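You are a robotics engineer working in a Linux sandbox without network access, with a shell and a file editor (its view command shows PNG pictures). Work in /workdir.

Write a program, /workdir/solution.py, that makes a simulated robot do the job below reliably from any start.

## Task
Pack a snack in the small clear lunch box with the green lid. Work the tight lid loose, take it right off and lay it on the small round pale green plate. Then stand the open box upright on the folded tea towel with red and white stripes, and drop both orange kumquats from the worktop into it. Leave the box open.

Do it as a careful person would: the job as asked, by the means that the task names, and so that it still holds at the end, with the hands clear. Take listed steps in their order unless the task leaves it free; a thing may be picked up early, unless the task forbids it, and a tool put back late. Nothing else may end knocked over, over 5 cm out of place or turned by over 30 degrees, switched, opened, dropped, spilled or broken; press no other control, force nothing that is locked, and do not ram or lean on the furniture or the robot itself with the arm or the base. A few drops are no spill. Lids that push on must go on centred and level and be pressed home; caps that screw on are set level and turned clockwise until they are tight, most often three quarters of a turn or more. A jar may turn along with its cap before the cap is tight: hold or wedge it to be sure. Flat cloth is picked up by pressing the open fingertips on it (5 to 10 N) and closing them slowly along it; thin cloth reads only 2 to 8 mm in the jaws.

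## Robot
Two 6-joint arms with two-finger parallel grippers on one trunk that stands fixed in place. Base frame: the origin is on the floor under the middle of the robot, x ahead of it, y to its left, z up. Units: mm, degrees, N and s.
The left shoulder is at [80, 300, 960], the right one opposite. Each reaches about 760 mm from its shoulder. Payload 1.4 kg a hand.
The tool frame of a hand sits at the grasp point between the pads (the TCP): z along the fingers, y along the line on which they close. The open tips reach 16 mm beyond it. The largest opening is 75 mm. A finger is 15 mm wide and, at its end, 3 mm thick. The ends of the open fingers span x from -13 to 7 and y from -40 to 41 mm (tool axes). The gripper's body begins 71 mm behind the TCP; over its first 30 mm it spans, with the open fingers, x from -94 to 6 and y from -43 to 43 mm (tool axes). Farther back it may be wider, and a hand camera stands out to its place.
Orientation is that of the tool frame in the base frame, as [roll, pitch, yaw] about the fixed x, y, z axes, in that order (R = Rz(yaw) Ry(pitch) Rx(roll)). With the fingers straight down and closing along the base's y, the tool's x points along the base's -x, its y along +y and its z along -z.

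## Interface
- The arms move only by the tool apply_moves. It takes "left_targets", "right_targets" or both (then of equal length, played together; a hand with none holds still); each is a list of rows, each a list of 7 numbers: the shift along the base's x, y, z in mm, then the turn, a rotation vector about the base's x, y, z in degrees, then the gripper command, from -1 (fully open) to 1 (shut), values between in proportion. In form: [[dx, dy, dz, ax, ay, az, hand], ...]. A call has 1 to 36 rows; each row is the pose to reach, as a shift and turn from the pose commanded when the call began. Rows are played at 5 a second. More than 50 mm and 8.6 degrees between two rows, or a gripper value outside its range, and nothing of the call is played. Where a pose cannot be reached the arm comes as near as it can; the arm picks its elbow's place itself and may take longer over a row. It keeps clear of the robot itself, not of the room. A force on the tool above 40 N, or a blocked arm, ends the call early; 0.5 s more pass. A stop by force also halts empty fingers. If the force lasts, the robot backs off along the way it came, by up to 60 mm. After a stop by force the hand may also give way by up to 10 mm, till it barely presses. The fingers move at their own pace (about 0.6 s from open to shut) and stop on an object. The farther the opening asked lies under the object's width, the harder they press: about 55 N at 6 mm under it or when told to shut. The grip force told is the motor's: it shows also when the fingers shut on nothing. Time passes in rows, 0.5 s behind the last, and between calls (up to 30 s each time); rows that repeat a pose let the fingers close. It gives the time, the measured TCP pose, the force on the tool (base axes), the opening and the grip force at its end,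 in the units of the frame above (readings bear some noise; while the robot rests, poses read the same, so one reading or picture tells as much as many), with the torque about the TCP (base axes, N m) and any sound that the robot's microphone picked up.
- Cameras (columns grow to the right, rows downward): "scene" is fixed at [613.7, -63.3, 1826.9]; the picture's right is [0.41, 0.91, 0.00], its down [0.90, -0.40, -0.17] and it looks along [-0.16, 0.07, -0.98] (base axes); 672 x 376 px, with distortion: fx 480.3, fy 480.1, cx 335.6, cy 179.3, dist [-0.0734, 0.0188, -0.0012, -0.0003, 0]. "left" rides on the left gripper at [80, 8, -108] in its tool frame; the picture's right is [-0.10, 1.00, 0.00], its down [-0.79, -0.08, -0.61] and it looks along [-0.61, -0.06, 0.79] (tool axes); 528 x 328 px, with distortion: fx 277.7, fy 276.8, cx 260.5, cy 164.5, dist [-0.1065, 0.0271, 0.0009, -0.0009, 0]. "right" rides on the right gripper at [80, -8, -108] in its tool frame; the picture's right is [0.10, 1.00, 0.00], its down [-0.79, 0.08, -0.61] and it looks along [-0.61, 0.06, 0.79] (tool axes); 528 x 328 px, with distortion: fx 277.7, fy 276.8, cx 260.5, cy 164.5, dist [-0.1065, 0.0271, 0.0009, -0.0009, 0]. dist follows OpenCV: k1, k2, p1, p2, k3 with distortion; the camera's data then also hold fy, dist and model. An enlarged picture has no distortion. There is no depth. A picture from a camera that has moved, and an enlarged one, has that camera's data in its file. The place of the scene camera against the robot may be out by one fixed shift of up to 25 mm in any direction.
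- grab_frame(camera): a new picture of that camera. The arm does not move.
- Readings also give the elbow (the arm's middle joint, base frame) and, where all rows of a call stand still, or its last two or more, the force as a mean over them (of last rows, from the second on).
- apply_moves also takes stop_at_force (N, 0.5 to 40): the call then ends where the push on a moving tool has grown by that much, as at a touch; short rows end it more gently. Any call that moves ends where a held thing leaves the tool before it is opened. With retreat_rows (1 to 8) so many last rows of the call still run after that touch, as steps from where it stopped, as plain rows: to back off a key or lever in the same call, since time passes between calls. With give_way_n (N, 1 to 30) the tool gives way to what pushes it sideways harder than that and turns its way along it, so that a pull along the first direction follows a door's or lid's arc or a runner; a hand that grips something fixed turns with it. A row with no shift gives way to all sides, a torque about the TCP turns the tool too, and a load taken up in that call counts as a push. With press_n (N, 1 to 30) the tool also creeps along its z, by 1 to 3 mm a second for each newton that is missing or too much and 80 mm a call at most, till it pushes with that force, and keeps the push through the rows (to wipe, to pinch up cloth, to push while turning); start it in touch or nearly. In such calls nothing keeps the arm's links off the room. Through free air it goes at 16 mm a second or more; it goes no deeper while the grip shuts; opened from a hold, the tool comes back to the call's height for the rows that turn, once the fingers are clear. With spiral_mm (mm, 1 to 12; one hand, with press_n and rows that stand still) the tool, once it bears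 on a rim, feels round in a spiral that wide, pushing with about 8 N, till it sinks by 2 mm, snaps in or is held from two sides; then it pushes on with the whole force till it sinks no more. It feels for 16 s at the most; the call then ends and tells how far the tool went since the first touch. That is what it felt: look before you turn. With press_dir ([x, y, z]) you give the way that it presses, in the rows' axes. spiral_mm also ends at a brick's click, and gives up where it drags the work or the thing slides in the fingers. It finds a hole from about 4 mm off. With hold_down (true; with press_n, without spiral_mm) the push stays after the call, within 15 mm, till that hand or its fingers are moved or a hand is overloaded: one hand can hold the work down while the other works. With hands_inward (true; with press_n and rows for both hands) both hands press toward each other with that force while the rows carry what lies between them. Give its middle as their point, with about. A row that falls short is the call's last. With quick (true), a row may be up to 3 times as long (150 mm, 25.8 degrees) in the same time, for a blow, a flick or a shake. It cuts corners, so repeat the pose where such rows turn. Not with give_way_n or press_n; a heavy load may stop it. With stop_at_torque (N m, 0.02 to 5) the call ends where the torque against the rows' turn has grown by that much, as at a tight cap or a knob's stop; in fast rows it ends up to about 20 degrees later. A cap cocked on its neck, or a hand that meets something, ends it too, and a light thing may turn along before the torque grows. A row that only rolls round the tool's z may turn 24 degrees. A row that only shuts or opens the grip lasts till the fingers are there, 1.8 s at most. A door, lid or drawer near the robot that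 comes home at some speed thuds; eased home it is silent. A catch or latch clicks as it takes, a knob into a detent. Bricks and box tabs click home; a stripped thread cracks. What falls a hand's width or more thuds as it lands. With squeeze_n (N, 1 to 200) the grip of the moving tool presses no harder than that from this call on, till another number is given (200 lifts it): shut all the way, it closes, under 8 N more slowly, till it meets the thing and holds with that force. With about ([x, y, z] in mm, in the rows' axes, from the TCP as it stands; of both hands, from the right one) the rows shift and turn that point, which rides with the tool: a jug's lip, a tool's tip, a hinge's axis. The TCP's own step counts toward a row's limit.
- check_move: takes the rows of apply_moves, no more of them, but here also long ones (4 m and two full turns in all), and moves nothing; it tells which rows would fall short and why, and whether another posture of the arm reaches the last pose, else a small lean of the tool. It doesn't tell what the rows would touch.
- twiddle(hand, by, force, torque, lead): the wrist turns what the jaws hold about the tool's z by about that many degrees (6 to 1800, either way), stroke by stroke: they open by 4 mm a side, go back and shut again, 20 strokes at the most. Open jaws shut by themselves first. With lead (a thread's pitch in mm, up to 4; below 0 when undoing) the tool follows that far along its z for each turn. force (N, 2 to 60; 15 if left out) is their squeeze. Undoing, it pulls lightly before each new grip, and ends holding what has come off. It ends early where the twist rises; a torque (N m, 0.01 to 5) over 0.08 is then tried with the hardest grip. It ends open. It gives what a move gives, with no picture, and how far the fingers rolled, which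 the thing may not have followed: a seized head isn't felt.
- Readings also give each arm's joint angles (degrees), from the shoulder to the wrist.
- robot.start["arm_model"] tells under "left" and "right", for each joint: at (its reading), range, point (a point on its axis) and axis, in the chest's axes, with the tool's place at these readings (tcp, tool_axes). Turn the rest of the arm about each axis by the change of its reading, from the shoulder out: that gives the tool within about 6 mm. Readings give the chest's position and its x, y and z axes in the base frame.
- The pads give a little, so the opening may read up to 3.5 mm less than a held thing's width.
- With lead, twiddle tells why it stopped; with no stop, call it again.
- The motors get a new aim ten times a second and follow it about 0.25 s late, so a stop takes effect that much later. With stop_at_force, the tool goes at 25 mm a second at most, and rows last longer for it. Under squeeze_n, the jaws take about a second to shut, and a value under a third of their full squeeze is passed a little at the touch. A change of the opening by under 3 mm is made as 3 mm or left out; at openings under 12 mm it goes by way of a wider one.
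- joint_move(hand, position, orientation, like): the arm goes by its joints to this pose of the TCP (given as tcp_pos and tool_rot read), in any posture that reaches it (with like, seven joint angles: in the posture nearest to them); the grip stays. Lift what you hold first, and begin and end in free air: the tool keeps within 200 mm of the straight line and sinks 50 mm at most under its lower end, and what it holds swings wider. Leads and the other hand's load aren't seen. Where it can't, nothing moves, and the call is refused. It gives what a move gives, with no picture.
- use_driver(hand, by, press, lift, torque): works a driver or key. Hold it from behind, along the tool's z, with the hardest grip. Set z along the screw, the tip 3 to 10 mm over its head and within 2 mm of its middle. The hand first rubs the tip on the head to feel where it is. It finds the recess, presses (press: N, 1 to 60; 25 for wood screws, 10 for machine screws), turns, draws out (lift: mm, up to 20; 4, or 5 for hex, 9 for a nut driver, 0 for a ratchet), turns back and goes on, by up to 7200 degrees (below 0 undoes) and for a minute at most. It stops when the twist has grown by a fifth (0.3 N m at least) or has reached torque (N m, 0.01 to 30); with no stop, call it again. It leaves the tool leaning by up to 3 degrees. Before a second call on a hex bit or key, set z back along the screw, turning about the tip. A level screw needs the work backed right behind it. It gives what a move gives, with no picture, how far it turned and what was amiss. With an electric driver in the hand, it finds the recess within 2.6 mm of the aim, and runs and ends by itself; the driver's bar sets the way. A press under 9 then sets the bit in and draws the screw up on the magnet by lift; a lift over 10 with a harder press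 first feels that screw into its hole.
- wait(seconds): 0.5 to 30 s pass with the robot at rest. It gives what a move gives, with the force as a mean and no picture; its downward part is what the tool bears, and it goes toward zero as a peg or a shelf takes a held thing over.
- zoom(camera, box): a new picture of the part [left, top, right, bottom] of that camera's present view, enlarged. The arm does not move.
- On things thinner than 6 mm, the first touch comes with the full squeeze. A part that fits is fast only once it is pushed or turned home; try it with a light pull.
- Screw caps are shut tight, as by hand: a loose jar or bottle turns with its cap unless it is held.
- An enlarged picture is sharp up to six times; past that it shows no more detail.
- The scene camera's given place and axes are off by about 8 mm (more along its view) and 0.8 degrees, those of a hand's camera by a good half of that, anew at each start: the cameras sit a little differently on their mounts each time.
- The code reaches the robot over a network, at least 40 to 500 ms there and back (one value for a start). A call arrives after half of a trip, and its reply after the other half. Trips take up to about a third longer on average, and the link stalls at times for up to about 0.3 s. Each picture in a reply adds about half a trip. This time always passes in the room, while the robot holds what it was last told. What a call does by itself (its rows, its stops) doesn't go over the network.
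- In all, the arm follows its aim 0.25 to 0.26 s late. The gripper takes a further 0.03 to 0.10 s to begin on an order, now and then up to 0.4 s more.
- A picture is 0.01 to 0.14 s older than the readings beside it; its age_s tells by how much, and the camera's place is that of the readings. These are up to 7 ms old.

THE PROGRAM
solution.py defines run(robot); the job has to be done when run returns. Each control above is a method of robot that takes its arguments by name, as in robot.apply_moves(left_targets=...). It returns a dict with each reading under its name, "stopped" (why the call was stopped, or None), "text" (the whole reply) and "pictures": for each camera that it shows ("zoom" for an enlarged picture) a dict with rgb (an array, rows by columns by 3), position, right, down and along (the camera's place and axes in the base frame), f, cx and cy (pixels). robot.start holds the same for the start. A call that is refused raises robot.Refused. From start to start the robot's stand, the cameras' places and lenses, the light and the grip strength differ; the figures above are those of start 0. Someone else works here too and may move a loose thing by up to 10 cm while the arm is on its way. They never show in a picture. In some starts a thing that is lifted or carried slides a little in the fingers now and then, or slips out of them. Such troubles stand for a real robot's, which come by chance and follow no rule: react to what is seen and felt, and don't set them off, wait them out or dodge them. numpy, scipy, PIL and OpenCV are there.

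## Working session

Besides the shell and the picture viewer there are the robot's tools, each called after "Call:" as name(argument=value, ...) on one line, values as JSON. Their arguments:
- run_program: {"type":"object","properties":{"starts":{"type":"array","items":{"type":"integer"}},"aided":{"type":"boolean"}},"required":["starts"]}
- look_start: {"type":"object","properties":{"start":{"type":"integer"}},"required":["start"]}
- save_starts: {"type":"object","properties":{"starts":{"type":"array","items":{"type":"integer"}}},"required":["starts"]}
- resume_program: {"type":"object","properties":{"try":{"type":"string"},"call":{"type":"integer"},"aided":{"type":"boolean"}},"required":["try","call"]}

Start 0 reads:
time: 0.0
left_tcp_pos: [397.0, 297.6, 885.1]
left_tool_rot: [-179.6, 0.0, 179.4]
left_wrist_force: [-1.0, 0.6, -0.2]
left_wrist_torque: [-0.02, -0.01, -0.01]
left_width: 74.9
left_grasp_force: 0.1
left_joint angles: [0.3, 26.7, 0.0, 93.2, 60.1, 89.6, -0.3]
left_elbow: [199.0, 299.1, 1196.0]
right_tcp_pos: [397.7, -300.3, 884.1]
right_tool_rot: [179.5, 0.2, 180.0]
right_wrist_force: [-0.1, -0.3, 0.1]
right_wrist_torque: [-0.01, 0.02, -0.01]
right_width: 74.9
right_grasp_force: 0.1
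right_joint angles: [-0.3, 26.8, 0.0, 93.3, 59.7, 89.5, -0.3]
right_elbow: [198.8, -300.9, 1196.1]
chest position: [0.0, 0.0, 960.0]
chest axes: [[1.0, 0.0, 0.0], [0.0, 1.0, 0.0], [0.0, 0.0, 1.0]]
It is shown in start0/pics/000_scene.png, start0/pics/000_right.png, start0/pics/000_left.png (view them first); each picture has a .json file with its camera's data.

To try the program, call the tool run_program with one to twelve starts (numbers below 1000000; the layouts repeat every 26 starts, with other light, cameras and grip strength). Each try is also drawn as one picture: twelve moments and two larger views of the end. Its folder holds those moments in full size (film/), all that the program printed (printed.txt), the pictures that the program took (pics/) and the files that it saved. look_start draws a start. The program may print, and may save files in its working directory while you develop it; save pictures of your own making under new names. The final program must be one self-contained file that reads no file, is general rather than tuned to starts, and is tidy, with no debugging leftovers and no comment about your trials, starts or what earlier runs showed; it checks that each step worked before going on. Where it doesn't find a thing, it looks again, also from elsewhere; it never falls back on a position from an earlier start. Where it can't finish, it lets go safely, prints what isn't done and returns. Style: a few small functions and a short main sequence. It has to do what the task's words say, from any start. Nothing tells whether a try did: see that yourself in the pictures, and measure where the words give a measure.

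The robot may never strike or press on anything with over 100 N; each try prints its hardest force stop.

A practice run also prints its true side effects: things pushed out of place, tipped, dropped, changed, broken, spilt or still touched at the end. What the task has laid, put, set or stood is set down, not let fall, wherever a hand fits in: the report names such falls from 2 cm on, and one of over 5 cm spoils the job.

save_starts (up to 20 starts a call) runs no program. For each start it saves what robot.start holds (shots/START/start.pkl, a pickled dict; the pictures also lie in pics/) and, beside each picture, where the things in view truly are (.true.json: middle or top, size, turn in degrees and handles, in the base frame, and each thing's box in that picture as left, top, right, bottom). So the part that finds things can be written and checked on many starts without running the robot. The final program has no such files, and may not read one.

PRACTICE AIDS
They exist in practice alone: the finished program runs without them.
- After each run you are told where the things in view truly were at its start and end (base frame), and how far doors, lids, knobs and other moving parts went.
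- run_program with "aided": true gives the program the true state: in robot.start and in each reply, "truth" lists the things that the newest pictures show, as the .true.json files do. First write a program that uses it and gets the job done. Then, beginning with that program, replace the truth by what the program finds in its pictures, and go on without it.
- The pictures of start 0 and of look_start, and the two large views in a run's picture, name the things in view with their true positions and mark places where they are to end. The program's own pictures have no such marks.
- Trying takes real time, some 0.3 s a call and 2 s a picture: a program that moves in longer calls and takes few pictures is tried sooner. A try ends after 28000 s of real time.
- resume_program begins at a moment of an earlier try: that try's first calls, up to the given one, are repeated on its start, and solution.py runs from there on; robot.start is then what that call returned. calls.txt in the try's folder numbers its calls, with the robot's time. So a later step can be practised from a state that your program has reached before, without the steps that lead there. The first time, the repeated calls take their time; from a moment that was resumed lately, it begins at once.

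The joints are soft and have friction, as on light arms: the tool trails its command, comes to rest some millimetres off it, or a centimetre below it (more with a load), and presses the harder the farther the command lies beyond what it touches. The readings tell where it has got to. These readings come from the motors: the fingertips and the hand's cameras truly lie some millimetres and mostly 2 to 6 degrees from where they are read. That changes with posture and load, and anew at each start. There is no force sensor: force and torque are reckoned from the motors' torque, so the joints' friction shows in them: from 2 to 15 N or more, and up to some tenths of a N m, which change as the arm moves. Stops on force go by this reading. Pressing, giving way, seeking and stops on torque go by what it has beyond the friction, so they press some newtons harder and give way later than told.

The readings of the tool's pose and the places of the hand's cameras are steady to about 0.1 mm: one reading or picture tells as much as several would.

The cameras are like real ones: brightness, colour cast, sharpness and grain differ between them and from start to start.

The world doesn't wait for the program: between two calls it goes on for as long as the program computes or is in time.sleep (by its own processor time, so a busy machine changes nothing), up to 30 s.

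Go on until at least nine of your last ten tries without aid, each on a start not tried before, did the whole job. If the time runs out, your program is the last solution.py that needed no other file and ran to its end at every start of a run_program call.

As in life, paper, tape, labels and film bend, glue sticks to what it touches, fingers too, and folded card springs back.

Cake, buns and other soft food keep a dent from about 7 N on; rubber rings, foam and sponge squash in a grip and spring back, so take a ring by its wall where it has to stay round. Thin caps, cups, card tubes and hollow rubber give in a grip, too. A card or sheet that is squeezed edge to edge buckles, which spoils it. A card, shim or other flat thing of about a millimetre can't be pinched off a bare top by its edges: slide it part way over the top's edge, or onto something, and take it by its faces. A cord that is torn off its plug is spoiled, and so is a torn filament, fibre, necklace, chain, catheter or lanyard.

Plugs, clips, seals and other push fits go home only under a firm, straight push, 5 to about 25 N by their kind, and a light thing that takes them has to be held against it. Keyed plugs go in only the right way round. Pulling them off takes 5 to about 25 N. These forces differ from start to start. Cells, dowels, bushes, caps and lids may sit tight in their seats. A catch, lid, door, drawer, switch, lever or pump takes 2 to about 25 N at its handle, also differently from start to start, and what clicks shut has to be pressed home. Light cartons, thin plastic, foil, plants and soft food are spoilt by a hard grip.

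```bash
cd /workdir; ls -laR . | head -50; cat start0/pics/*.json; nproc; free -g; python3 -V; python3 -c "import cv2, scipy, numpy; print(cv2.__version__, scipy.__version__, numpy.__version__)"; pip list 2>/dev/null
```

```text
.:
total 16
drwxr-xr-x  4 agent agent 4096 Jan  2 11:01 .
drwxr-xr-x 22 root  root  4096 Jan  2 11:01 ..
drwxr-xr-x  2 agent agent 4096 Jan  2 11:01 pics
drwxr-xr-x  3 agent agent 4096 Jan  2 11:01 start0

./pics:
total 8
drwxr-xr-x 2 agent agent 4096 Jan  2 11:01 .
drwxr-xr-x 4 agent agent 4096 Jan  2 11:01 ..

./start0:
total 12
drwxr-xr-x 3 agent agent 4096 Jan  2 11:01 .
drwxr-xr-x 4 agent agent 4096 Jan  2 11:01 ..
drwxr-xr-x 2 agent agent 4096 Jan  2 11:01 pics

./start0/pics:
total 796
drwxr-xr-x 2 agent agent   4096 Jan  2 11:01 .
drwxr-xr-x 3 agent agent   4096 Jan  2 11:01 ..
-rw-r--r-- 1 agent agent    274 Jan  1  1970 000_left.json
-rw-r--r-- 1 agent agent 184389 Jan  1  1970 000_left.png
-rw-r--r-- 1 agent agent    273 Jan  1  1970 000_right.json
-rw-r--r-- 1 agent agent 220717 Jan  1  1970 000_right.png
-rw-r--r-- 1 agent agent    274 Jan  1  1970 000_scene.json
-rw-r--r-- 1 agent agent 383417 Jan  1  1970 000_scene.png
{"position": [318.5, 307.1, 992.9], "right": [0.1091, 0.994, -0.0067], "down": [0.7858, -0.0821, 0.613], "along": [0.6088, -0.0721, -0.7901], "f": 277.7, "cx": 260.5, "cy": 164.5, "fy": 276.8, "dist": [-0.1065, 0.0271, 0.0009, -0.0009, 0], "model": "radial", "age_s": 0.023}{"position": [318.6, -308.1, 993.0], "right": [-0.0959, 0.9954, 0.0088], "down": [0.7847, 0.0703, 0.616], "along": [0.6125, 0.066, -0.7877], "f": 277.7, "cx": 260.5, "cy": 164.5, "fy": 276.8, "dist": [-0.1065, 0.0271, 0.0009, -0.0009, 0], "model": "radial", "age_s": 0.045}{"position": [613.7, -63.3, 1826.9], "right": [0.4088, 0.9126, 0.0], "down":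 [0.8987, -0.4026, -0.1742], "along": [-0.159, 0.0712, -0.9847], "f": 480.3, "cx": 335.6, "cy": 179.3, "fy": 480.1, "dist": [-0.0734, 0.0188, -0.0012, -0.0003, 0], "model": "radial", "age_s": 0.035}2
               total        used        free      shared  buff/cache   available
Mem:               3           0           3           0           0           3
Swap:              0           0           0
Python 3.13.15
4.12.0 1.16.1 2.3.5
```

View /workdir/start0/pics/000_scene.png

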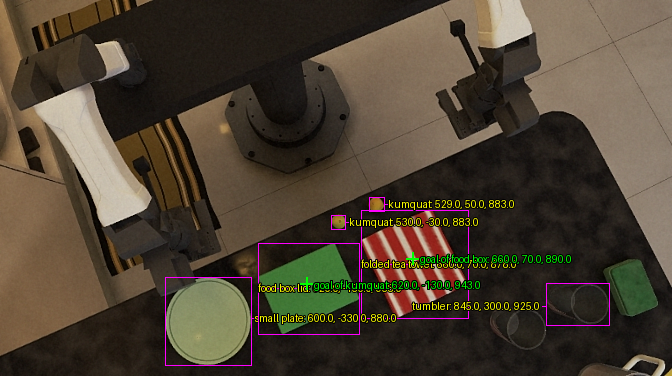

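View /workdir/start0/pics/000_right.png

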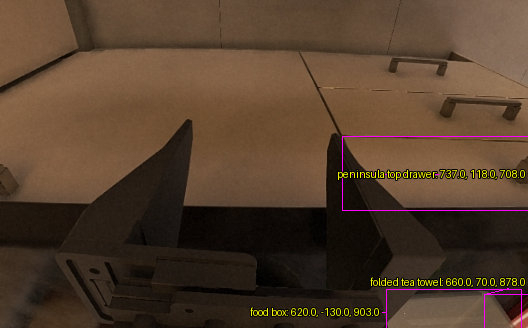

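View /workdir/start0/pics/000_left.png

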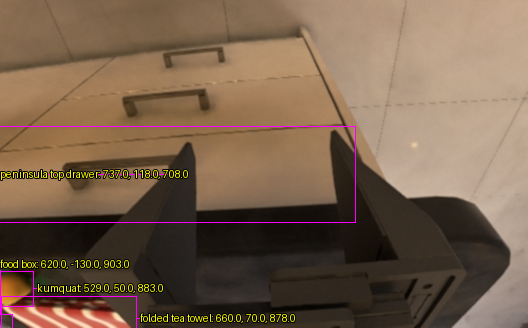

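Call:
save_starts(starts=[0,1,2,3,4,5,6,7,8,9,10,11,12])

```text
shots/0: start.pkl, pics/000_scene.true.json, pics/000_right.true.json, pics/000_left.true.json
shots/1: start.pkl, pics/000_scene.true.json, pics/000_right.true.json, pics/000_left.true.json
shots/2: start.pkl, pics/000_scene.true.json, pics/000_right.true.json, pics/000_left.true.json
shots/3: start.pkl, pics/000_scene.true.json, pics/000_right.true.json, pics/000_left.true.json
shots/4: start.pkl, pics/000_scene.true.json, pics/000_right.true.json, pics/000_left.true.json
shots/5: start.pkl, pics/000_scene.true.json, pics/000_right.true.json, pics/000_left.true.json
shots/6: start.pkl, pics/000_scene.true.json, pics/000_right.true.json, pics/000_left.true.json
shots/7: start.pkl, pics/000_scene.true.json, pics/000_right.true.json, pics/000_left.true.json
shots/8: start.pkl, pics/000_scene.true.json, pics/000_right.true.json, pics/000_left.true.json
shots/9: start.pkl, pics/000_scene.true.json, pics/000_right.true.json, pics/000_left.true.json
shots/10: start.pkl, pics/000_scene.true.json, pics/000_right.true.json, pics/000_left.true.json
shots/11: start.pkl, pics/000_scene.true.json, pics/000_right.true.json, pics/000_left.true.json
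shots/12: start.pkl, pics/000_scene.true.json, pics/000_right.true.json, pics/000_left.true.json
```

```bash
cd /workdir; ls shots shots/0 shots/0/pics; cat shots/0/pics/000_scene.true.json; echo; python3 -c "
import pickle
d=pickle.load(open('shots/0/start.pkl','rb'))
for k,v in d.items():
    if k=='pictures':
        for c,p in v.items(): print(c,{a:(b if a!='rgb' else b.shape) for a,b in p.items()})
    else: print(k,':',v)
"
```

```text
shots:
0
1
10
11
12
2
3
4
5
6
7
8
9

shots/0:
pics
start.pkl

shots/0/pics:
000_left.json
000_left.png
000_left.true.json
000_right.json
000_right.png
000_right.true.json
000_scene.json
000_scene.png
000_scene.true.json
{"time_s": 0.0, "things": [{"name": "food box", "centre": [620.0, -130.0, 903.0], "size": [144.0, 104.0, 66.0], "yaw": -90.0, "tilt": 0, "foot_top_z": [870.0, 936.0]}, {"name": "folded tea towel", "centre": [660.0, 70.0, 878.0], "size": [158.0, 164.0, 17.0], "yaw": -90.0, "tilt": 0, "foot_top_z": [869.0, 887.0], "box": [361, 210, 468, 318]}, {"name": "kumquat", "centre": [530.0, -30.0, 883.0], "size": [26.0, 27.0, 25.0], "yaw": -90.0, "tilt": 0, "foot_top_z": [870.0, 895.0], "box": [331, 215, 345, 229]}, {"name": "kumquat", "centre": [529.0, 50.0, 883.0], "size": [27.0, 27.0, 26.0], "yaw": -90.0, "tilt": 0, "foot_top_z": [870.0, 896.0], "box": [369, 197, 384, 211]}, {"name": "small plate", "centre": [600.0, -330.0, 880.0], "size": [160.0, 160.0, 20.0], "yaw": -90.0, "tilt": 0, "foot_top_z": [870.0, 890.0], "box": [165, 277, 251, 365]}, {"name": "food box lid", "centre": [620.0, -130.0, 938.0], "size": [150.0, 110.0, 4.0], "yaw": -90.0, "tilt": 0, "foot_top_z": [936.0, 940.0], "box": [258, 243, 359, 334]}, {"name": "peninsula top drawer", "centre": [737.0, 118.0, 708.0], "handles": [[498.0, 118.0, 743.0]], "moves": "slides",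 "axis": [-1.0, 0.0, 0.0], "now": 0.0, "shut_open": [0.0, 450.0]}, {"name": "tumbler", "centre": [845.0, 300.0, 925.0], "size": [68.0, 65.0, 110.0], "yaw": -90.0, "tilt": 0, "foot_top_z": [870.0, 980.0], "box": [546, 283, 609, 325]}]}
stopped : None
text : time: 0.0
left_tcp_pos: [397.0, 297.6, 885.1]
left_tool_rot: [-179.6, 0.0, 179.4]
left_wrist_force: [-1.0, 0.6, -0.2]
left_wrist_torque: [-0.02, -0.01, -0.01]
left_width: 74.9
left_grasp_force: 0.1
left_joint angles: [0.3, 26.7, 0.0, 93.2, 60.1, 89.6, -0.3]
left_elbow: [199.0, 299.1, 1196.0]
right_tcp_pos: [397.7, -300.3, 884.1]
right_tool_rot: [179.5, 0.2, 180.0]
right_wrist_force: [-0.1, -0.3, 0.1]
right_wrist_torque: [-0.01, 0.02, -0.01]
right_width: 74.9
right_grasp_force: 0.1
right_joint angles: [-0.3, 26.8, 0.0, 93.3, 59.7, 89.5, -0.3]
right_elbow: [198.8, -300.9, 1196.1]
chest position: [0.0, 0.0, 960.0]
chest axes: [[1.0, 0.0, 0.0], [0.0, 1.0, 0.0], [0.0, 0.0, 1.0]]
time : 0.0
left_tcp_pos : [397.0, 297.6, 885.1]
left_tool_rot : [-179.6, 0.0, 179.4]
left_wrist_force : [-1.0, 0.6, -0.2]
left_wrist_torque : [-0.02, -0.01, -0.01]
left_width : 74.9
left_grasp_force : 0.1
left_joint angles : [0.3, 26.7, 0.0, 93.2, 60.1, 89.6, -0.3]
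left_elbow : [199.0, 299.1, 1196.0]
right_tcp_pos : [397.7, -300.3, 884.1]
right_tool_rot : [179.5, 0.2, 180.0]
right_wrist_force : [-0.1, -0.3, 0.1]
right_wrist_torque : [-0.01, 0.02, -0.01]
right_width : 74.9
right_grasp_force : 0.1
right_joint angles : [-0.3, 26.8, 0.0, 93.3, 59.7, 89.5, -0.3]
right_elbow : [198.8, -300.9, 1196.1]
chest position : [0.0, 0.0, 960.0]
chest axes : [[1.0, 0.0, 0.0], [0.0, 1.0, 0.0], [0.0, 0.0, 1.0]]
scene {'position': array([ 613.7,  -63.3, 1826.9]), 'right': array([0.4088, 0.9126, 0.    ]), 'down': array([ 0.8987, -0.4026, -0.1742]), 'along': array([-0.159 ,  0.0712, -0.9847]), 'f': 480.3, 'cx': 335.6, 'cy': 179.3, 'fy': 480.1, 'dist': array([-0.0734,  0.0188, -0.0012, -0.0003,  0.    ]), 'model': 'radial', 'age_s': 0.035, 'rgb': (376, 672, 3)}
right {'position': array([ 318.6, -308.1,  993. ]), 'right': array([-0.0959,  0.9954,  0.0088]), 'down': array([0.7847, 0.0703, 0.616 ]), 'along': array([ 0.6125,  0.066 , -0.7877]), 'f': 277.7, 'cx': 260.5, 'cy': 164.5, 'fy': 276.8, 'dist': array([-0.1065,  0.0271,  0.0009, -0.0009,  0.    ]), 'model': 'radial', 'age_s': 0.045, 'rgb': (328, 528, 3)}
left {'position': array([318.5, 307.1, 992.9]), 'right': array([ 0.1091,  0.994 , -0.0067]), 'down': array([ 0.7858, -0.0821,  0.613 ]), 'along': array([ 0.6088, -0.0721, -0.7901]), 'f': 277.7, 'cx': 260.5, 'cy': 164.5, 'fy': 276.8, 'dist': array([-0.1065,  0.0271,  0.0009, -0.0009,  0.    ]), 'model': 'radial', 'age_s': 0.023, 'rgb': (328, 528, 3)}
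arm_model : {'left': {'at': [0.28, 26.75, 0.0, 93.22, 60.05, 89.61, -0.31], 'range': [[-148.0, 173.0], [-88.0, 118.0], [0.0, 0.0], [2.0, 175.0], [-88.0, 88.0], [2.0, 178.0], [-118.0, 118.0]], 'point': [[60.0, 300.0, -40.9], [80.0, 299.9, 0.0], [80.0, 299.9, 0.0], [198.8, 299.3, 235.7], [441.0, 298.1, 165.3], [480.5, 297.9, 91.3], [441.0, 297.9, 56.0]], 'axis': [[0.0, 0.0, -1.0], [0.0049, 1.0, 0.0], [0.0, 0.0, 0.0], [0.0049, 1.0, 0.0], [0.0049, 1.0, 0.0], [1.0, -0.0049, -0.0003], [0.0004, 0.0069, 1.0]], 'slides': [False, False, False, False, False, False, False], 'tcp': [397.0, 297.4, -74.9], 'tool_axes': [[-0.9999, 0.0103, 0.0003], [0.0103, 0.9999, -0.0069], [-0.0004, -0.0069, -1.0]]}, 'right': {'at': [-0.26, 26.8, 0.0, 93.3, 59.69, 89.5, -0.27], 'range': [[-148.0, 173.0], [-88.0, 118.0], [0.0, 0.0], [2.0, 175.0], [-88.0, 88.0], [2.0, 178.0], [-118.0, 118.0]], 'point': [[60.0, -300.0, -40.9], [80.0, -300.1, 0.0], [80.0, -300.1, 0.0], [199.0, -300.6, 235.6], [441.1, -301.7, 164.7], [480.8, -301.9, 90.8], [441.5, -301.4, 55.4]], 'axis': [[0.0, 0.0, 1.0], [0.0045, 1.0, 0.0], [0.0, 0.0, 0.0], [0.0045, 1.0, 0.0], [0.0045, 1.0, 0.0], [-1.0, 0.0045, -0.0036], [0.0036, 0.0088, -1.0]], 'slides': [False, False, False, False, False, False, False], 'tcp': [397.9, -300.3, -75.8], 'tool_axes': [[-1.0, -0.0003, -0.0036], [-0.0003, 1.0, 0.0088], [0.0036, 0.0088, -1.0]]}}
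```

Call:
save_starts(starts=[13,14,15,16,17,18,19,20,21,22,23,24,25])

```text
shots/13: start.pkl, pics/000_scene.true.json, pics/000_right.true.json, pics/000_left.true.json
shots/14: start.pkl, pics/000_scene.true.json, pics/000_right.true.json, pics/000_left.true.json
shots/15: start.pkl, pics/000_scene.true.json, pics/000_right.true.json, pics/000_left.true.json
shots/16: start.pkl, pics/000_scene.true.json, pics/000_right.true.json, pics/000_left.true.json
shots/17: start.pkl, pics/000_scene.true.json, pics/000_right.true.json, pics/000_left.true.json
shots/18: start.pkl, pics/000_scene.true.json, pics/000_right.true.json, pics/000_left.true.json
shots/19: start.pkl, pics/000_scene.true.json, pics/000_right.true.json, pics/000_left.true.json
shots/20: start.pkl, pics/000_scene.true.json, pics/000_right.true.json, pics/000_left.true.json
shots/21: start.pkl, pics/000_scene.true.json, pics/000_right.true.json, pics/000_left.true.json
shots/22: start.pkl, pics/000_scene.true.json, pics/000_right.true.json, pics/000_left.true.json
shots/23: start.pkl, pics/000_scene.true.json, pics/000_right.true.json, pics/000_left.true.json
shots/24: start.pkl, pics/000_scene.true.json, pics/000_right.true.json, pics/000_left.true.json
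shots/25: start.pkl, pics/000_scene.true.json, pics/000_right.true.json, pics/000_left.true.json
```

```bash
cd /workdir; mkdir -p dev; cat > dev/mont.py <<'E'
import sys, pickle, numpy as np, cv2
from PIL import Image
def mont(ims, cols, out, labels=None):
    h=max(i.shape[0] for i in ims); w=max(i.shape[1] for i in ims)
    rows=(len(ims)+cols-1)//cols
    M=np.zeros((rows*h,cols*w,3),np.uint8)
    for k,i in enumerate(ims):
        i=np.ascontiguousarray(i)
        if labels: cv2.putText(i,str(labels[k]),(5,20),0,0.6,(0,255,255),2)
        M[k//cols*h:k//cols*h+i.shape[0],k%cols*w:k%cols*w+i.shape[1]]=i
    Image.fromarray(M).save(out)
if __name__=='__main__':
    S=list(map(int,sys.argv[2:]))
    mont([pickle.load(open(f'shots/{s}/start.pkl','rb'))['pictures']['scene']['rgb'].copy() for s in S],3,sys.argv[1],S)
E
python3 dev/mont.py dev/m1.png 0 1 2 3 4 5 6 7 8 9 10 11
python3 - <<'E'
import json,pickle
for s in range(13):
    t=json.load(open(f'shots/{s}/pics/000_scene.true.json'))['things']
    d=pickle.load(open(f'shots/{s}/start.pkl','rb'))
    print(s, d['pictures']['scene']['position'], d['left_tcp_pos'], d['right_tcp_pos'], d['chest position'])
    for x in t:
        if 'size' in x: print('   ',x['name'],x['centre'],x['size'],x['yaw'],x['foot_top_z'])
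E
```

```text
0 [ 613.7  -63.3 1826.9] [397.0, 297.6, 885.1] [397.7, -300.3, 884.1] [0.0, 0.0, 960.0]
    food box [620.0, -130.0, 903.0] [144.0, 104.0, 66.0] -90.0 [870.0, 936.0]
    folded tea towel [660.0, 70.0, 878.0] [158.0, 164.0, 17.0] -90.0 [869.0, 887.0]
    kumquat [530.0, -30.0, 883.0] [26.0, 27.0, 25.0] -90.0 [870.0, 895.0]
    kumquat [529.0, 50.0, 883.0] [27.0, 27.0, 26.0] -90.0 [870.0, 896.0]
    small plate [600.0, -330.0, 880.0] [160.0, 160.0, 20.0] -90.0 [870.0, 890.0]
    food box lid [620.0, -130.0, 938.0] [150.0, 110.0, 4.0] -90.0 [936.0, 940.0]
    tumbler [845.0, 300.0, 925.0] [68.0, 65.0, 110.0] -90.0 [870.0, 980.0]
1 [ 345.9  -99.6 1810. ] [397.4, 299.7, 885.8] [397.9, -301.0, 884.6] [-0.1, 0.1, 959.9]
    food box [620.0, -30.0, 903.0] [144.0, 104.0, 66.0] -90.0 [870.0, 936.0]
    folded tea towel [660.0, 170.0, 878.0] [158.0, 164.0, 17.0] -90.0 [869.0, 887.0]
    kumquat [530.0, 70.0, 883.0] [26.0, 27.0, 25.0] -90.0 [870.0, 895.0]
    kumquat [529.0, 150.0, 883.0] [27.0, 27.0, 26.0] -90.0 [870.0, 896.0]
    small plate [600.0, -230.0, 880.0] [160.0, 160.0, 20.0] -90.0 [870.0, 890.0]
    food box lid [620.0, -30.0, 938.0] [150.0, 110.0, 4.0] -90.0 [936.0, 940.0]
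    rice bowl [822.0, -250.0, 897.0] [112.0, 107.0, 53.0] -90.0 [870.0, 923.0]
    tumbler [835.0, 280.0, 925.0] [68.0, 65.0, 110.0] -90.0 [870.0, 980.0]
2 [ 380.9 -149.8 1807.9] [398.3, 299.8, 885.4] [396.4, -297.6, 884.2] [-0.1, 0.0, 960.1]
    food box [620.0, -80.0, 903.0] [144.0, 104.0, 66.0] -90.0 [870.0, 936.0]
    folded tea towel [660.0, 120.0, 878.0] [158.0, 164.0, 17.0] -90.0 [869.0, 887.0]
    kumquat [530.0, 20.0, 883.0] [26.0, 27.0, 25.0] -90.0 [870.0, 895.0]
    kumquat [529.0, 100.0, 883.0] [27.0, 27.0, 26.0] -90.0 [870.0, 896.0]
    small plate [600.0, -280.0, 880.0] [160.0, 160.0, 20.0] -90.0 [870.0, 890.0]
    food box lid [620.0, -80.0, 938.0] [150.0, 110.0, 4.0] -90.0 [936.0, 940.0]
    rice bowl [822.0, -300.0, 897.0] [112.0, 107.0, 53.0] -90.0 [870.0, 923.0]
    tumbler [835.0, 230.0, 925.0] [68.0, 65.0, 110.0] -90.0 [870.0, 980.0]
    tumbler [845.0, 350.0, 925.0] [68.0, 65.0, 110.0] -90.0 [870.0, 980.0]
3 [ 701.7   24.4 1812.3] [396.6, 301.3, 892.0] [401.9, -300.5, 889.9] [-0.0, -0.2, 960.0]
    food box [620.0, -130.0, 903.0] [144.0, 104.0, 66.0] -90.0 [870.0, 936.0]
    folded tea towel [660.0, 70.0, 878.0] [158.0, 164.0, 17.0] -90.0 [869.0, 887.0]
    kumquat [530.0, -30.0, 883.0] [26.0, 27.0, 25.0] -90.0 [870.0, 895.0]
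    kumquat [529.0, 50.0, 883.0] [27.0, 27.0, 26.0] -90.0 [870.0, 896.0]
    small plate [600.0, -330.0, 880.0] [160.0, 160.0, 20.0] -90.0 [870.0, 890.0]
    food box lid [620.0, -130.0, 938.0] [150.0, 110.0, 4.0] -90.0 [936.0, 940.0]
    rice bowl [822.0, -350.0, 897.0] [112.0, 107.0, 53.0] -90.0 [870.0, 923.0]
4 [ 466.   132.5 1820.5] [396.9, 297.4, 886.2] [397.9, -299.7, 885.3] [0.2, -0.0, 960.1]
    food box [620.0, -30.0, 903.0] [144.0, 104.0, 66.0] -90.0 [870.0, 936.0]
    folded tea towel [660.0, 170.0, 878.0] [158.0, 164.0, 17.0] -90.0 [869.0, 887.0]
    kumquat [530.0, 70.0, 883.0] [26.0, 27.0, 25.0] -90.0 [870.0, 895.0]
    kumquat [529.0, 150.0, 883.0] [27.0, 27.0, 26.0] -90.0 [870.0, 896.0]
    small plate [600.0, -230.0, 880.0] [160.0, 160.0, 20.0] -90.0 [870.0, 890.0]
    food box lid [620.0, -30.0, 938.0] [150.0, 110.0, 4.0] -90.0 [936.0, 940.0]
    rice bowl [822.0, -250.0, 897.0] [112.0, 107.0, 53.0] -90.0 [870.0, 923.0]
    tumbler [835.0, 280.0, 925.0] [68.0, 65.0, 110.0] -90.0 [870.0, 980.0]
5 [ 258.9  -17.5 2157.9] [396.4, 301.1, 885.4] [397.7, -303.3, 884.4] [0.1, 0.0, 960.1]
    food box [620.0, -80.0, 903.0] [144.0, 104.0, 66.0] -90.0 [870.0, 936.0]
    folded tea towel [660.0, 120.0, 878.0] [158.0, 164.0, 17.0] -90.0 [869.0, 887.0]
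    kumquat [530.0, 20.0, 883.0] [26.0, 27.0, 25.0] -90.0 [870.0, 895.0]
    kumquat [529.0, 100.0, 883.0] [27.0, 27.0, 26.0] -90.0 [870.0, 896.0]
    small plate [600.0, -280.0, 880.0] [160.0, 160.0, 20.0] -90.0 [870.0, 890.0]
    food box lid [620.0, -80.0, 938.0] [150.0, 110.0, 4.0] -90.0 [936.0, 940.0]
    rice bowl [822.0, -300.0, 897.0] [112.0, 107.0, 53.0] -90.0 [870.0, 923.0]
    tumbler [835.0, 230.0, 925.0] [68.0, 65.0, 110.0] -90.0 [870.0, 980.0]
6 [ 257.    49.3 1792. ] [397.7, 301.7, 885.8] [393.6, -302.9, 884.5] [0.2, -0.1, 960.0]
    food box [620.0, -130.0, 903.0] [144.0, 104.0, 66.0] -90.0 [870.0, 936.0]
    folded tea towel [660.0, 70.0, 878.0] [158.0, 164.0, 17.0] -90.0 [869.0, 887.0]
    kumquat [530.0, -30.0, 883.0] [26.0, 27.0, 25.0] -90.0 [870.0, 895.0]
    kumquat [529.0, 50.0, 883.0] [27.0, 27.0, 26.0] -90.0 [870.0, 896.0]
    small plate [600.0, -330.0, 880.0] [160.0, 160.0, 20.0] -90.0 [870.0, 890.0]
    food box lid [620.0, -130.0, 938.0] [150.0, 110.0, 4.0] -90.0 [936.0, 940.0]
    rice bowl [822.0, -350.0, 897.0] [112.0, 107.0, 53.0] -90.0 [870.0, 923.0]
    tumbler [845.0, 300.0, 925.0] [68.0, 65.0, 110.0] -90.0 [870.0, 980.0]
7 [ 460.3   69.7 1831.1] [399.7, 301.1, 885.7] [396.7, -297.9, 884.1] [0.2, 0.0, 960.0]
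    food box [620.0, -30.0, 903.0] [144.0, 104.0, 66.0] -90.0 [870.0, 936.0]
    folded tea towel [660.0, 170.0, 878.0] [158.0, 164.0, 17.0] -90.0 [869.0, 887.0]
    kumquat [530.0, 70.0, 883.0] [26.0, 27.0, 25.0] -90.0 [870.0, 895.0]
    kumquat [529.0, 150.0, 883.0] [27.0, 27.0, 26.0] -90.0 [870.0, 896.0]
    small plate [600.0, -230.0, 880.0] [160.0, 160.0, 20.0] -90.0 [870.0, 890.0]
    food box lid [620.0, -30.0, 938.0] [150.0, 110.0, 4.0] -90.0 [936.0, 940.0]
    rice bowl [822.0, -250.0, 897.0] [112.0, 107.0, 53.0] -90.0 [870.0, 923.0]
    tumbler [835.0, 280.0, 925.0] [68.0, 65.0, 110.0] -90.0 [870.0, 980.0]
8 [ 426.3   12.4 1830.4] [398.9, 298.5, 885.3] [396.8, -300.6, 884.0] [-0.0, -0.1, 960.0]
    food box [620.0, -80.0, 903.0] [144.0, 104.0, 66.0] -90.0 [870.0, 936.0]
    folded tea towel [660.0, 120.0, 878.0] [158.0, 164.0, 17.0] -90.0 [869.0, 887.0]
    kumquat [530.0, 20.0, 883.0] [26.0, 27.0, 25.0] -90.0 [870.0, 895.0]
    kumquat [529.0, 100.0, 883.0] [27.0, 27.0, 26.0] -90.0 [870.0, 896.0]
    small plate [600.0, -280.0, 880.0] [160.0, 160.0, 20.0] -90.0 [870.0, 890.0]
    food box lid [620.0, -80.0, 938.0] [150.0, 110.0, 4.0] -90.0 [936.0, 940.0]
    rice bowl [822.0, -300.0, 897.0] [112.0, 107.0, 53.0] -90.0 [870.0, 923.0]
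    tumbler [835.0, 230.0, 925.0] [68.0, 65.0, 110.0] -90.0 [870.0, 980.0]
    tumbler [845.0, 350.0, 925.0] [68.0, 65.0, 110.0] -90.0 [870.0, 980.0]
9 [ 240.9 -138.4 1774.2] [396.9, 300.9, 885.3] [395.5, -302.9, 884.2] [-0.1, 0.0, 960.2]
    food box [620.0, -130.0, 903.0] [144.0, 104.0, 66.0] -90.0 [870.0, 936.0]
    folded tea towel [660.0, 70.0, 878.0] [158.0, 164.0, 17.0] -90.0 [869.0, 887.0]
    kumquat [530.0, -30.0, 883.0] [26.0, 27.0, 25.0] -90.0 [870.0, 895.0]
    kumquat [529.0, 50.0, 883.0] [27.0, 27.0, 26.0] -90.0 [870.0, 896.0]
    small plate [600.0, -330.0, 880.0] [160.0, 160.0, 20.0] -90.0 [870.0, 890.0]
    food box lid [620.0, -130.0, 938.0] [150.0, 110.0, 4.0] -90.0 [936.0, 940.0]
    rice bowl [822.0, -350.0, 897.0] [112.0, 107.0, 53.0] -90.0 [870.0, 923.0]
    tumbler [845.0, 300.0, 925.0] [68.0, 65.0, 110.0] -90.0 [870.0, 980.0]
10 [ 458.4  222.6 1802.4] [399.6, 300.5, 885.5] [396.5, -300.7, 884.3] [-0.1, 0.0, 959.8]
    food box [620.0, -30.0, 903.0] [144.0, 104.0, 66.0] -90.0 [870.0, 936.0]
    folded tea towel [660.0, 170.0, 878.0] [158.0, 164.0, 17.0] -90.0 [869.0, 887.0]
    kumquat [530.0, 70.0, 883.0] [26.0, 27.0, 25.0] -90.0 [870.0, 895.0]
    kumquat [529.0, 150.0, 883.0] [27.0, 27.0, 26.0] -90.0 [870.0, 896.0]
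    small plate [600.0, -230.0, 880.0] [160.0, 160.0, 20.0] -90.0 [870.0, 890.0]
    food box lid [620.0, -30.0, 938.0] [150.0, 110.0, 4.0] -90.0 [936.0, 940.0]
    rice bowl [822.0, -250.0, 897.0] [112.0, 107.0, 53.0] -90.0 [870.0, 923.0]
    tumbler [835.0, 280.0, 925.0] [68.0, 65.0, 110.0] -90.0 [870.0, 980.0]
11 [ 461.6    6.7 1834.8] [396.9, 300.6, 885.1] [397.2, -301.3, 884.3] [0.0, -0.1, 960.0]
    food box [620.0, -80.0, 903.0] [144.0, 104.0, 66.0] -90.0 [870.0, 936.0]
    folded tea towel [660.0, 120.0, 878.0] [158.0, 164.0, 17.0] -90.0 [869.0, 887.0]
    kumquat [530.0, 20.0, 883.0] [26.0, 27.0, 25.0] -90.0 [870.0, 895.0]
    kumquat [529.0, 100.0, 883.0] [27.0, 27.0, 26.0] -90.0 [870.0, 896.0]
    small plate [600.0, -280.0, 880.0] [160.0, 160.0, 20.0] -90.0 [870.0, 890.0]
    food box lid [620.0, -80.0, 938.0] [150.0, 110.0, 4.0] -90.0 [936.0, 940.0]
    rice bowl [822.0, -300.0, 897.0] [112.0, 107.0, 53.0] -90.0 [870.0, 923.0]
    tumbler [835.0, 230.0, 925.0] [68.0, 65.0, 110.0] -90.0 [870.0, 980.0]
12 [ 434.7  131.3 1823.1] [397.9, 302.6, 884.7] [396.0, -301.0, 884.0] [0.1, 0.1, 960.0]
    food box [620.0, -130.0, 903.0] [144.0, 104.0, 66.0] -90.0 [870.0, 936.0]
    folded tea towel [660.0, 70.0, 878.0] [158.0, 164.0, 17.0] -90.0 [869.0, 887.0]
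    kumquat [530.0, -30.0, 883.0] [26.0, 27.0, 25.0] -90.0 [870.0, 895.0]
    kumquat [529.0, 50.0, 883.0] [27.0, 27.0, 26.0] -90.0 [870.0, 896.0]
    small plate [600.0, -330.0, 880.0] [160.0, 160.0, 20.0] -90.0 [870.0, 890.0]
    food box lid [620.0, -130.0, 938.0] [150.0, 110.0, 4.0] -90.0 [936.0, 940.0]
    rice bowl [822.0, -350.0, 897.0] [112.0, 107.0, 53.0] -90.0 [870.0, 923.0]
    tumbler [845.0, 300.0, 925.0] [68.0, 65.0, 110.0] -90.0 [870.0, 980.0]
```

View /workdir/dev/m1.png

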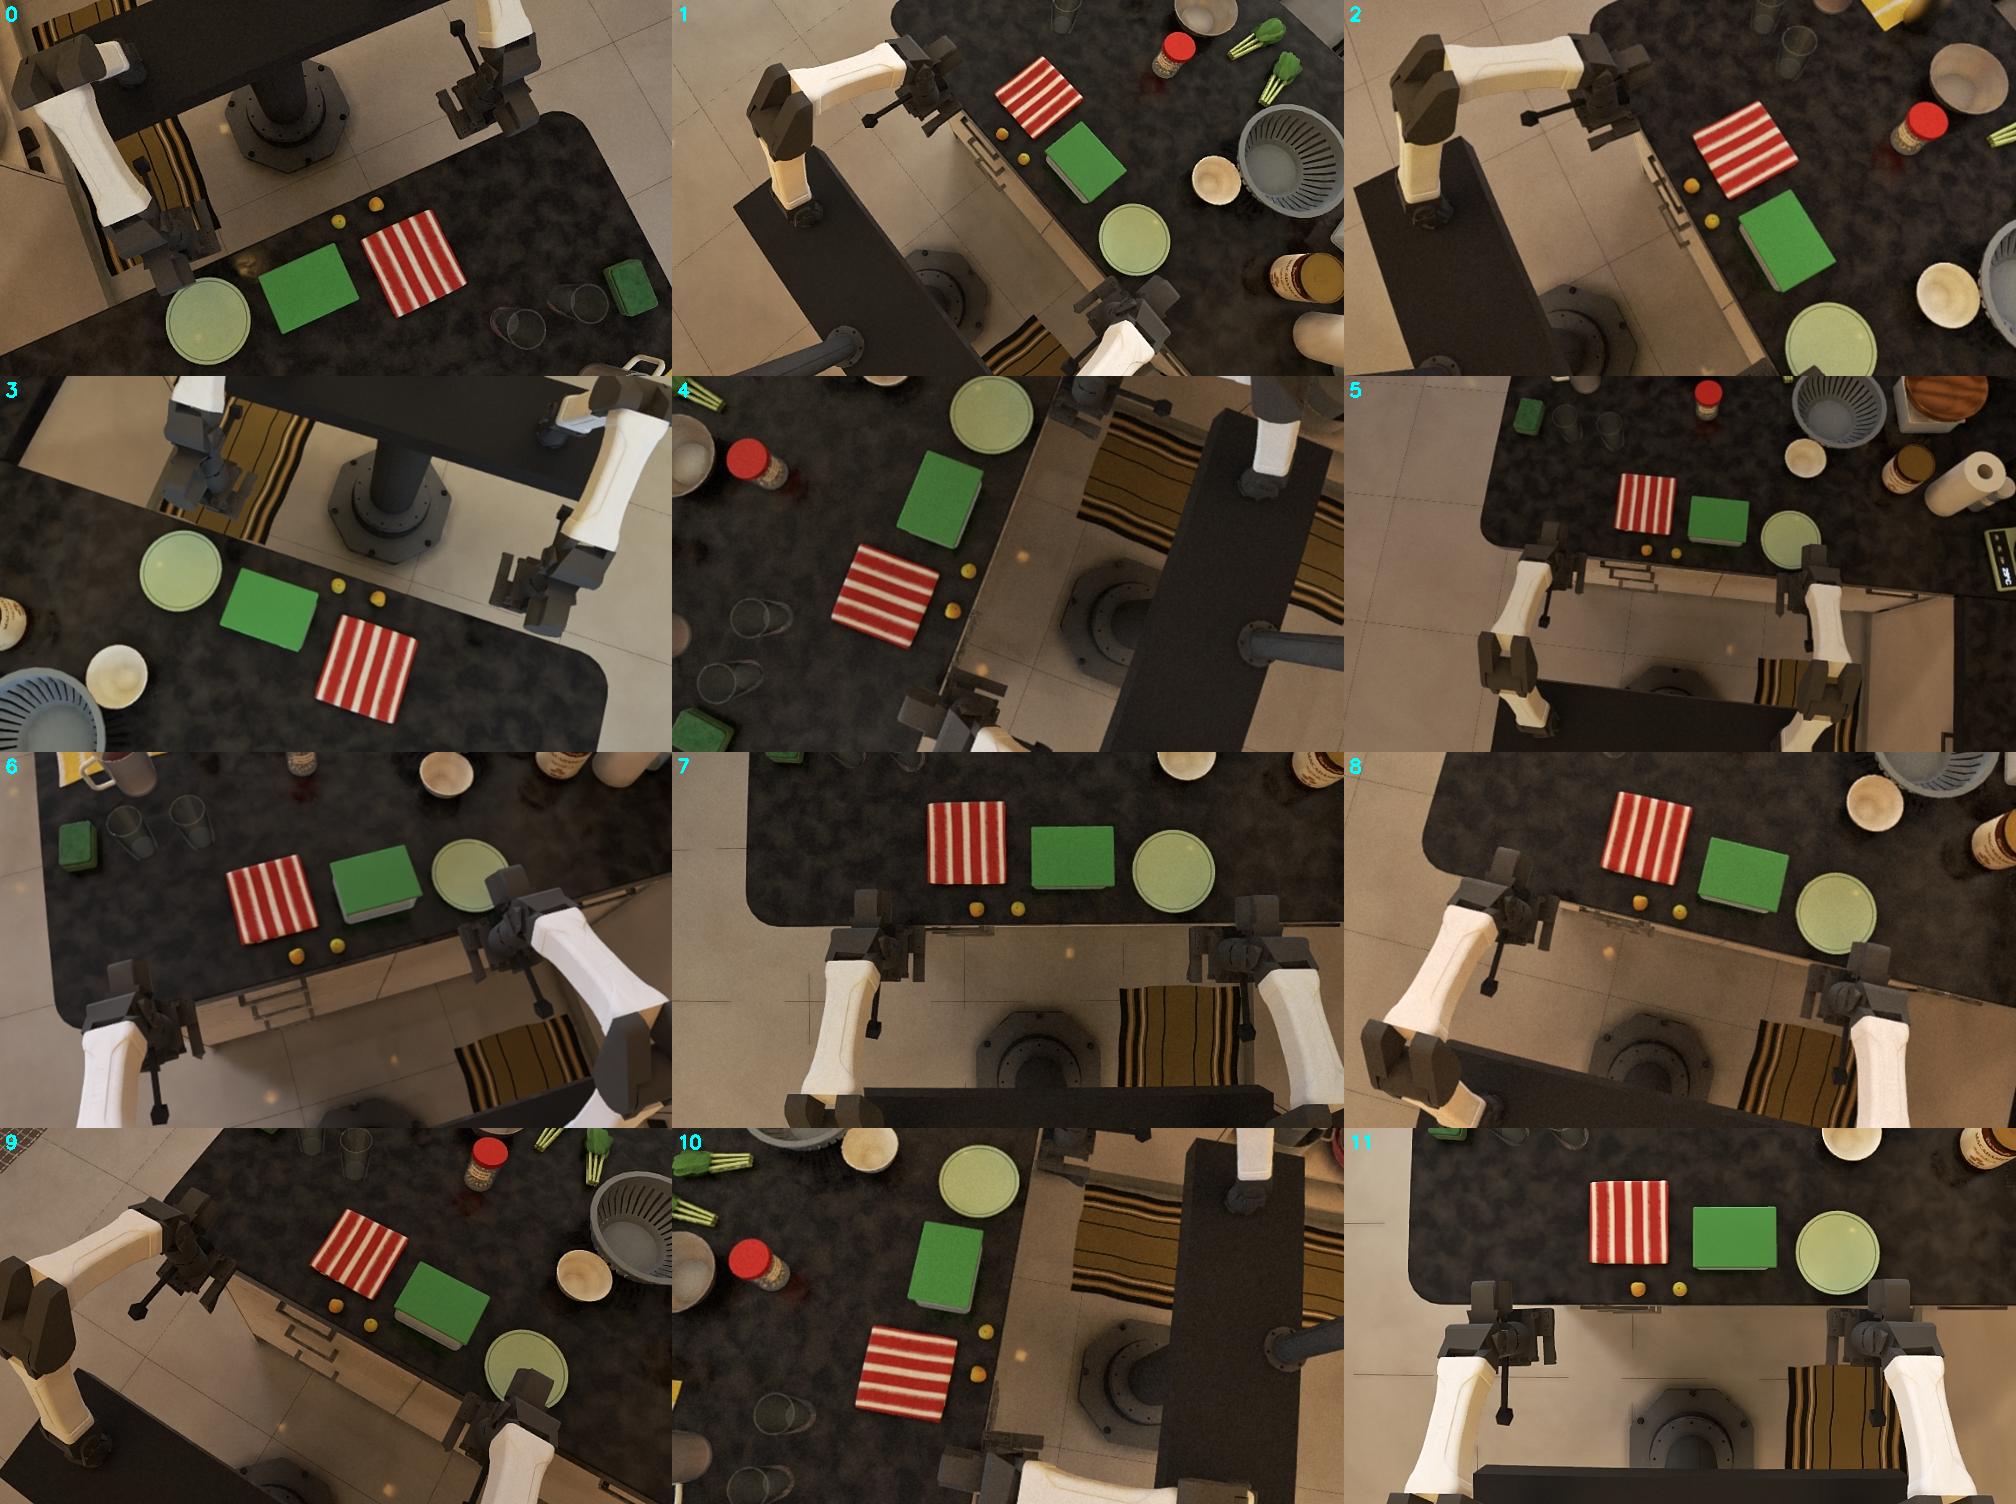

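```bash
cd /workdir; python3 dev/mont.py dev/m2.png 13 14 15 16 17 18 19 20 21 22 23 24
python3 - <<'E'
import json,pickle
for s in range(13,26):
    t=json.load(open(f'shots/{s}/pics/000_scene.true.json'))['things']
    d=pickle.load(open(f'shots/{s}/start.pkl','rb'))
    print(s, d['pictures']['scene']['position'], d['pictures']['scene']['f'], d['left_tcp_pos'], d['right_tcp_pos'], d['chest position'])
    print('    ', [(x['name'],x['centre'],x['yaw']) for x in t if 'size' in x])
E
```

```text
13 [ 254.3  -54.1 1788.9] 489.8 [396.9, 303.3, 885.4] [396.5, -299.8, 883.8] [0.0, 0.1, 960.0]
     [('food box', [620.0, -30.0, 903.0], -90.0), ('folded tea towel', [660.0, 170.0, 878.0], -90.0), ('kumquat', [530.0, 70.0, 883.0], -90.0), ('kumquat', [529.0, 150.0, 883.0], -90.0), ('small plate', [600.0, -230.0, 880.0], -90.0), ('food box lid', [620.0, -30.0, 938.0], -90.0), ('rice bowl', [822.0, -250.0, 897.0], -90.0), ('tumbler', [835.0, 280.0, 925.0], -90.0)]
14 [ 233.4   90.4 1775.8] 486.3 [393.6, 301.2, 889.0] [396.7, -297.9, 884.1] [0.1, -0.2, 960.2]
     [('food box', [620.0, -80.0, 903.0], -90.0), ('folded tea towel', [660.0, 120.0, 878.0], -90.0), ('kumquat', [530.0, 20.0, 883.0], -90.0), ('kumquat', [529.0, 100.0, 883.0], -90.0), ('small plate', [600.0, -280.0, 880.0], -90.0), ('food box lid', [620.0, -80.0, 938.0], -90.0), ('rice bowl', [822.0, -300.0, 897.0], -90.0), ('tumbler', [835.0, 230.0, 925.0], -90.0)]
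15 [ 611.1 -144.9 1817.2] 485.8 [397.9, 300.9, 885.3] [393.4, -296.8, 883.8] [-0.1, -0.1, 960.1]
     [('food box', [620.0, -130.0, 903.0], -90.0), ('folded tea towel', [660.0, 70.0, 878.0], -90.0), ('kumquat', [530.0, -30.0, 883.0], -90.0), ('kumquat', [529.0, 50.0, 883.0], -90.0), ('small plate', [600.0, -330.0, 880.0], -90.0), ('food box lid', [620.0, -130.0, 938.0], -90.0), ('tumbler', [845.0, 300.0, 925.0], -90.0)]
16 [ 594.9  -89.4 1826.3] 489.8 [396.9, 299.0, 884.7] [397.8, -297.9, 884.2] [0.1, -0.1, 959.9]
     [('food box', [620.0, -30.0, 903.0], -90.0), ('folded tea towel', [660.0, 170.0, 878.0], -90.0), ('kumquat', [530.0, 70.0, 883.0], -90.0), ('kumquat', [529.0, 150.0, 883.0], -90.0), ('small plate', [600.0, -230.0, 880.0], -90.0), ('food box lid', [620.0, -30.0, 938.0], -90.0), ('tumbler', [835.0, 280.0, 925.0], -90.0)]
17 [ 340.1 -162.7 1795.2] 427.9 [397.4, 299.9, 885.8] [398.9, -297.3, 884.2] [0.1, 0.1, 960.1]
     [('food box', [620.0, -80.0, 903.0], -90.0), ('folded tea towel', [660.0, 120.0, 878.0], -90.0), ('kumquat', [530.0, 20.0, 883.0], -90.0), ('kumquat', [529.0, 100.0, 883.0], -90.0), ('small plate', [600.0, -280.0, 880.0], -90.0), ('food box lid', [620.0, -80.0, 938.0], -90.0), ('rice bowl', [822.0, -300.0, 897.0], -90.0), ('tumbler', [835.0, 230.0, 925.0], -90.0)]
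18 [ 262.2   67.3 1788.4] 485.1 [399.1, 301.0, 885.4] [397.8, -297.6, 884.5] [-0.1, 0.1, 960.2]
     [('food box', [620.0, -130.0, 903.0], -90.0), ('folded tea towel', [660.0, 70.0, 878.0], -90.0), ('kumquat', [530.0, -30.0, 883.0], -90.0), ('kumquat', [529.0, 50.0, 883.0], -90.0), ('small plate', [600.0, -330.0, 880.0], -90.0), ('food box lid', [620.0, -130.0, 938.0], -90.0), ('rice bowl', [822.0, -350.0, 897.0], -90.0), ('tumbler', [845.0, 300.0, 925.0], -90.0)]
19 [ 591.3 -255.3 1789.7] 489.8 [396.8, 299.5, 885.1] [399.0, -298.6, 884.4] [-0.0, -0.2, 960.1]
     [('food box', [620.0, -30.0, 903.0], -90.0), ('folded tea towel', [660.0, 170.0, 878.0], -90.0), ('kumquat', [530.0, 70.0, 883.0], -90.0), ('kumquat', [529.0, 150.0, 883.0], -90.0), ('small plate', [600.0, -230.0, 880.0], -90.0), ('food box lid', [620.0, -30.0, 938.0], -90.0), ('rice bowl', [822.0, -250.0, 897.0], -90.0), ('tumbler', [835.0, 280.0, 925.0], -90.0)]
20 [ 405.2 -148.6 1814.2] 489.8 [396.5, 300.8, 884.7] [397.5, -300.6, 884.6] [0.1, -0.1, 960.0]
     [('food box', [620.0, -80.0, 903.0], -90.0), ('folded tea towel', [660.0, 120.0, 878.0], -90.0), ('kumquat', [530.0, 20.0, 883.0], -90.0), ('kumquat', [529.0, 100.0, 883.0], -90.0), ('small plate', [600.0, -280.0, 880.0], -90.0), ('food box lid', [620.0, -80.0, 938.0], -90.0), ('rice bowl', [822.0, -300.0, 897.0], -90.0), ('tumbler', [835.0, 230.0, 925.0], -90.0)]
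21 [ 507.5 -271.8 1785.5] 489.8 [397.6, 298.1, 886.6] [397.9, -300.1, 885.4] [-0.1, -0.1, 959.9]
     [('food box', [620.0, -80.0, 903.0], -90.0), ('folded tea towel', [660.0, 120.0, 878.0], -90.0), ('kumquat', [530.0, 20.0, 883.0], -90.0), ('kumquat', [529.0, 100.0, 883.0], -90.0), ('small plate', [600.0, -280.0, 880.0], -90.0), ('food box lid', [620.0, -80.0, 938.0], -90.0), ('rice bowl', [822.0, -300.0, 897.0], -90.0), ('tumbler', [835.0, 230.0, 925.0], -90.0)]
22 [ 246.1  -96.5 2149.3] 489.8 [398.2, 301.3, 885.4] [397.0, -300.6, 884.2] [-0.0, 0.0, 960.0]
     [('food box', [620.0, -80.0, 903.0], -90.0), ('folded tea towel', [660.0, 120.0, 878.0], -90.0), ('kumquat', [530.0, 20.0, 883.0], -90.0), ('kumquat', [529.0, 100.0, 883.0], -90.0), ('small plate', [600.0, -280.0, 880.0], -90.0), ('food box lid', [620.0, -80.0, 938.0], -90.0), ('rice bowl', [822.0, -300.0, 897.0], -90.0), ('tumbler', [835.0, 230.0, 925.0], -90.0)]
23 [ 300.2  130.7 1794.8] 460.4 [397.3, 301.3, 884.1] [397.9, -301.3, 883.7] [0.0, 0.1, 959.9]
     [('food box', [620.0, -80.0, 903.0], -90.0), ('folded tea towel', [660.0, 120.0, 878.0], -90.0), ('kumquat', [530.0, 20.0, 883.0], -90.0), ('kumquat', [529.0, 100.0, 883.0], -90.0), ('small plate', [600.0, -280.0, 880.0], -90.0), ('food box lid', [620.0, -80.0, 938.0], -90.0), ('rice bowl', [822.0, -300.0, 897.0], -90.0), ('tumbler', [835.0, 230.0, 925.0], -90.0)]
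24 [ 246.5   71.8 1782.7] 489.8 [398.4, 297.1, 884.7] [395.2, -300.5, 883.8] [0.2, -0.0, 960.0]
     [('food box', [620.0, -80.0, 903.0], -90.0), ('folded tea towel', [660.0, 120.0, 878.0], -90.0), ('kumquat', [530.0, 20.0, 883.0], -90.0), ('kumquat', [529.0, 100.0, 883.0], -90.0), ('small plate', [600.0, -280.0, 880.0], -90.0), ('food box lid', [620.0, -80.0, 938.0], -90.0), ('rice bowl', [822.0, -300.0, 897.0], -90.0), ('tumbler', [835.0, 230.0, 925.0], -90.0)]
25 [ 598.4 -263.  1785.1] 489.8 [396.7, 300.4, 884.8] [396.4, -297.2, 883.7] [0.1, -0.2, 960.1]
     [('food box', [620.0, -80.0, 903.0], -90.0), ('folded tea towel', [660.0, 120.0, 878.0], -90.0), ('kumquat', [530.0, 20.0, 883.0], -90.0), ('kumquat', [529.0, 100.0, 883.0], -90.0), ('small plate', [600.0, -280.0, 880.0], -90.0), ('food box lid', [620.0, -80.0, 938.0], -90.0), ('tumbler', [835.0, 230.0, 925.0], -90.0)]
```

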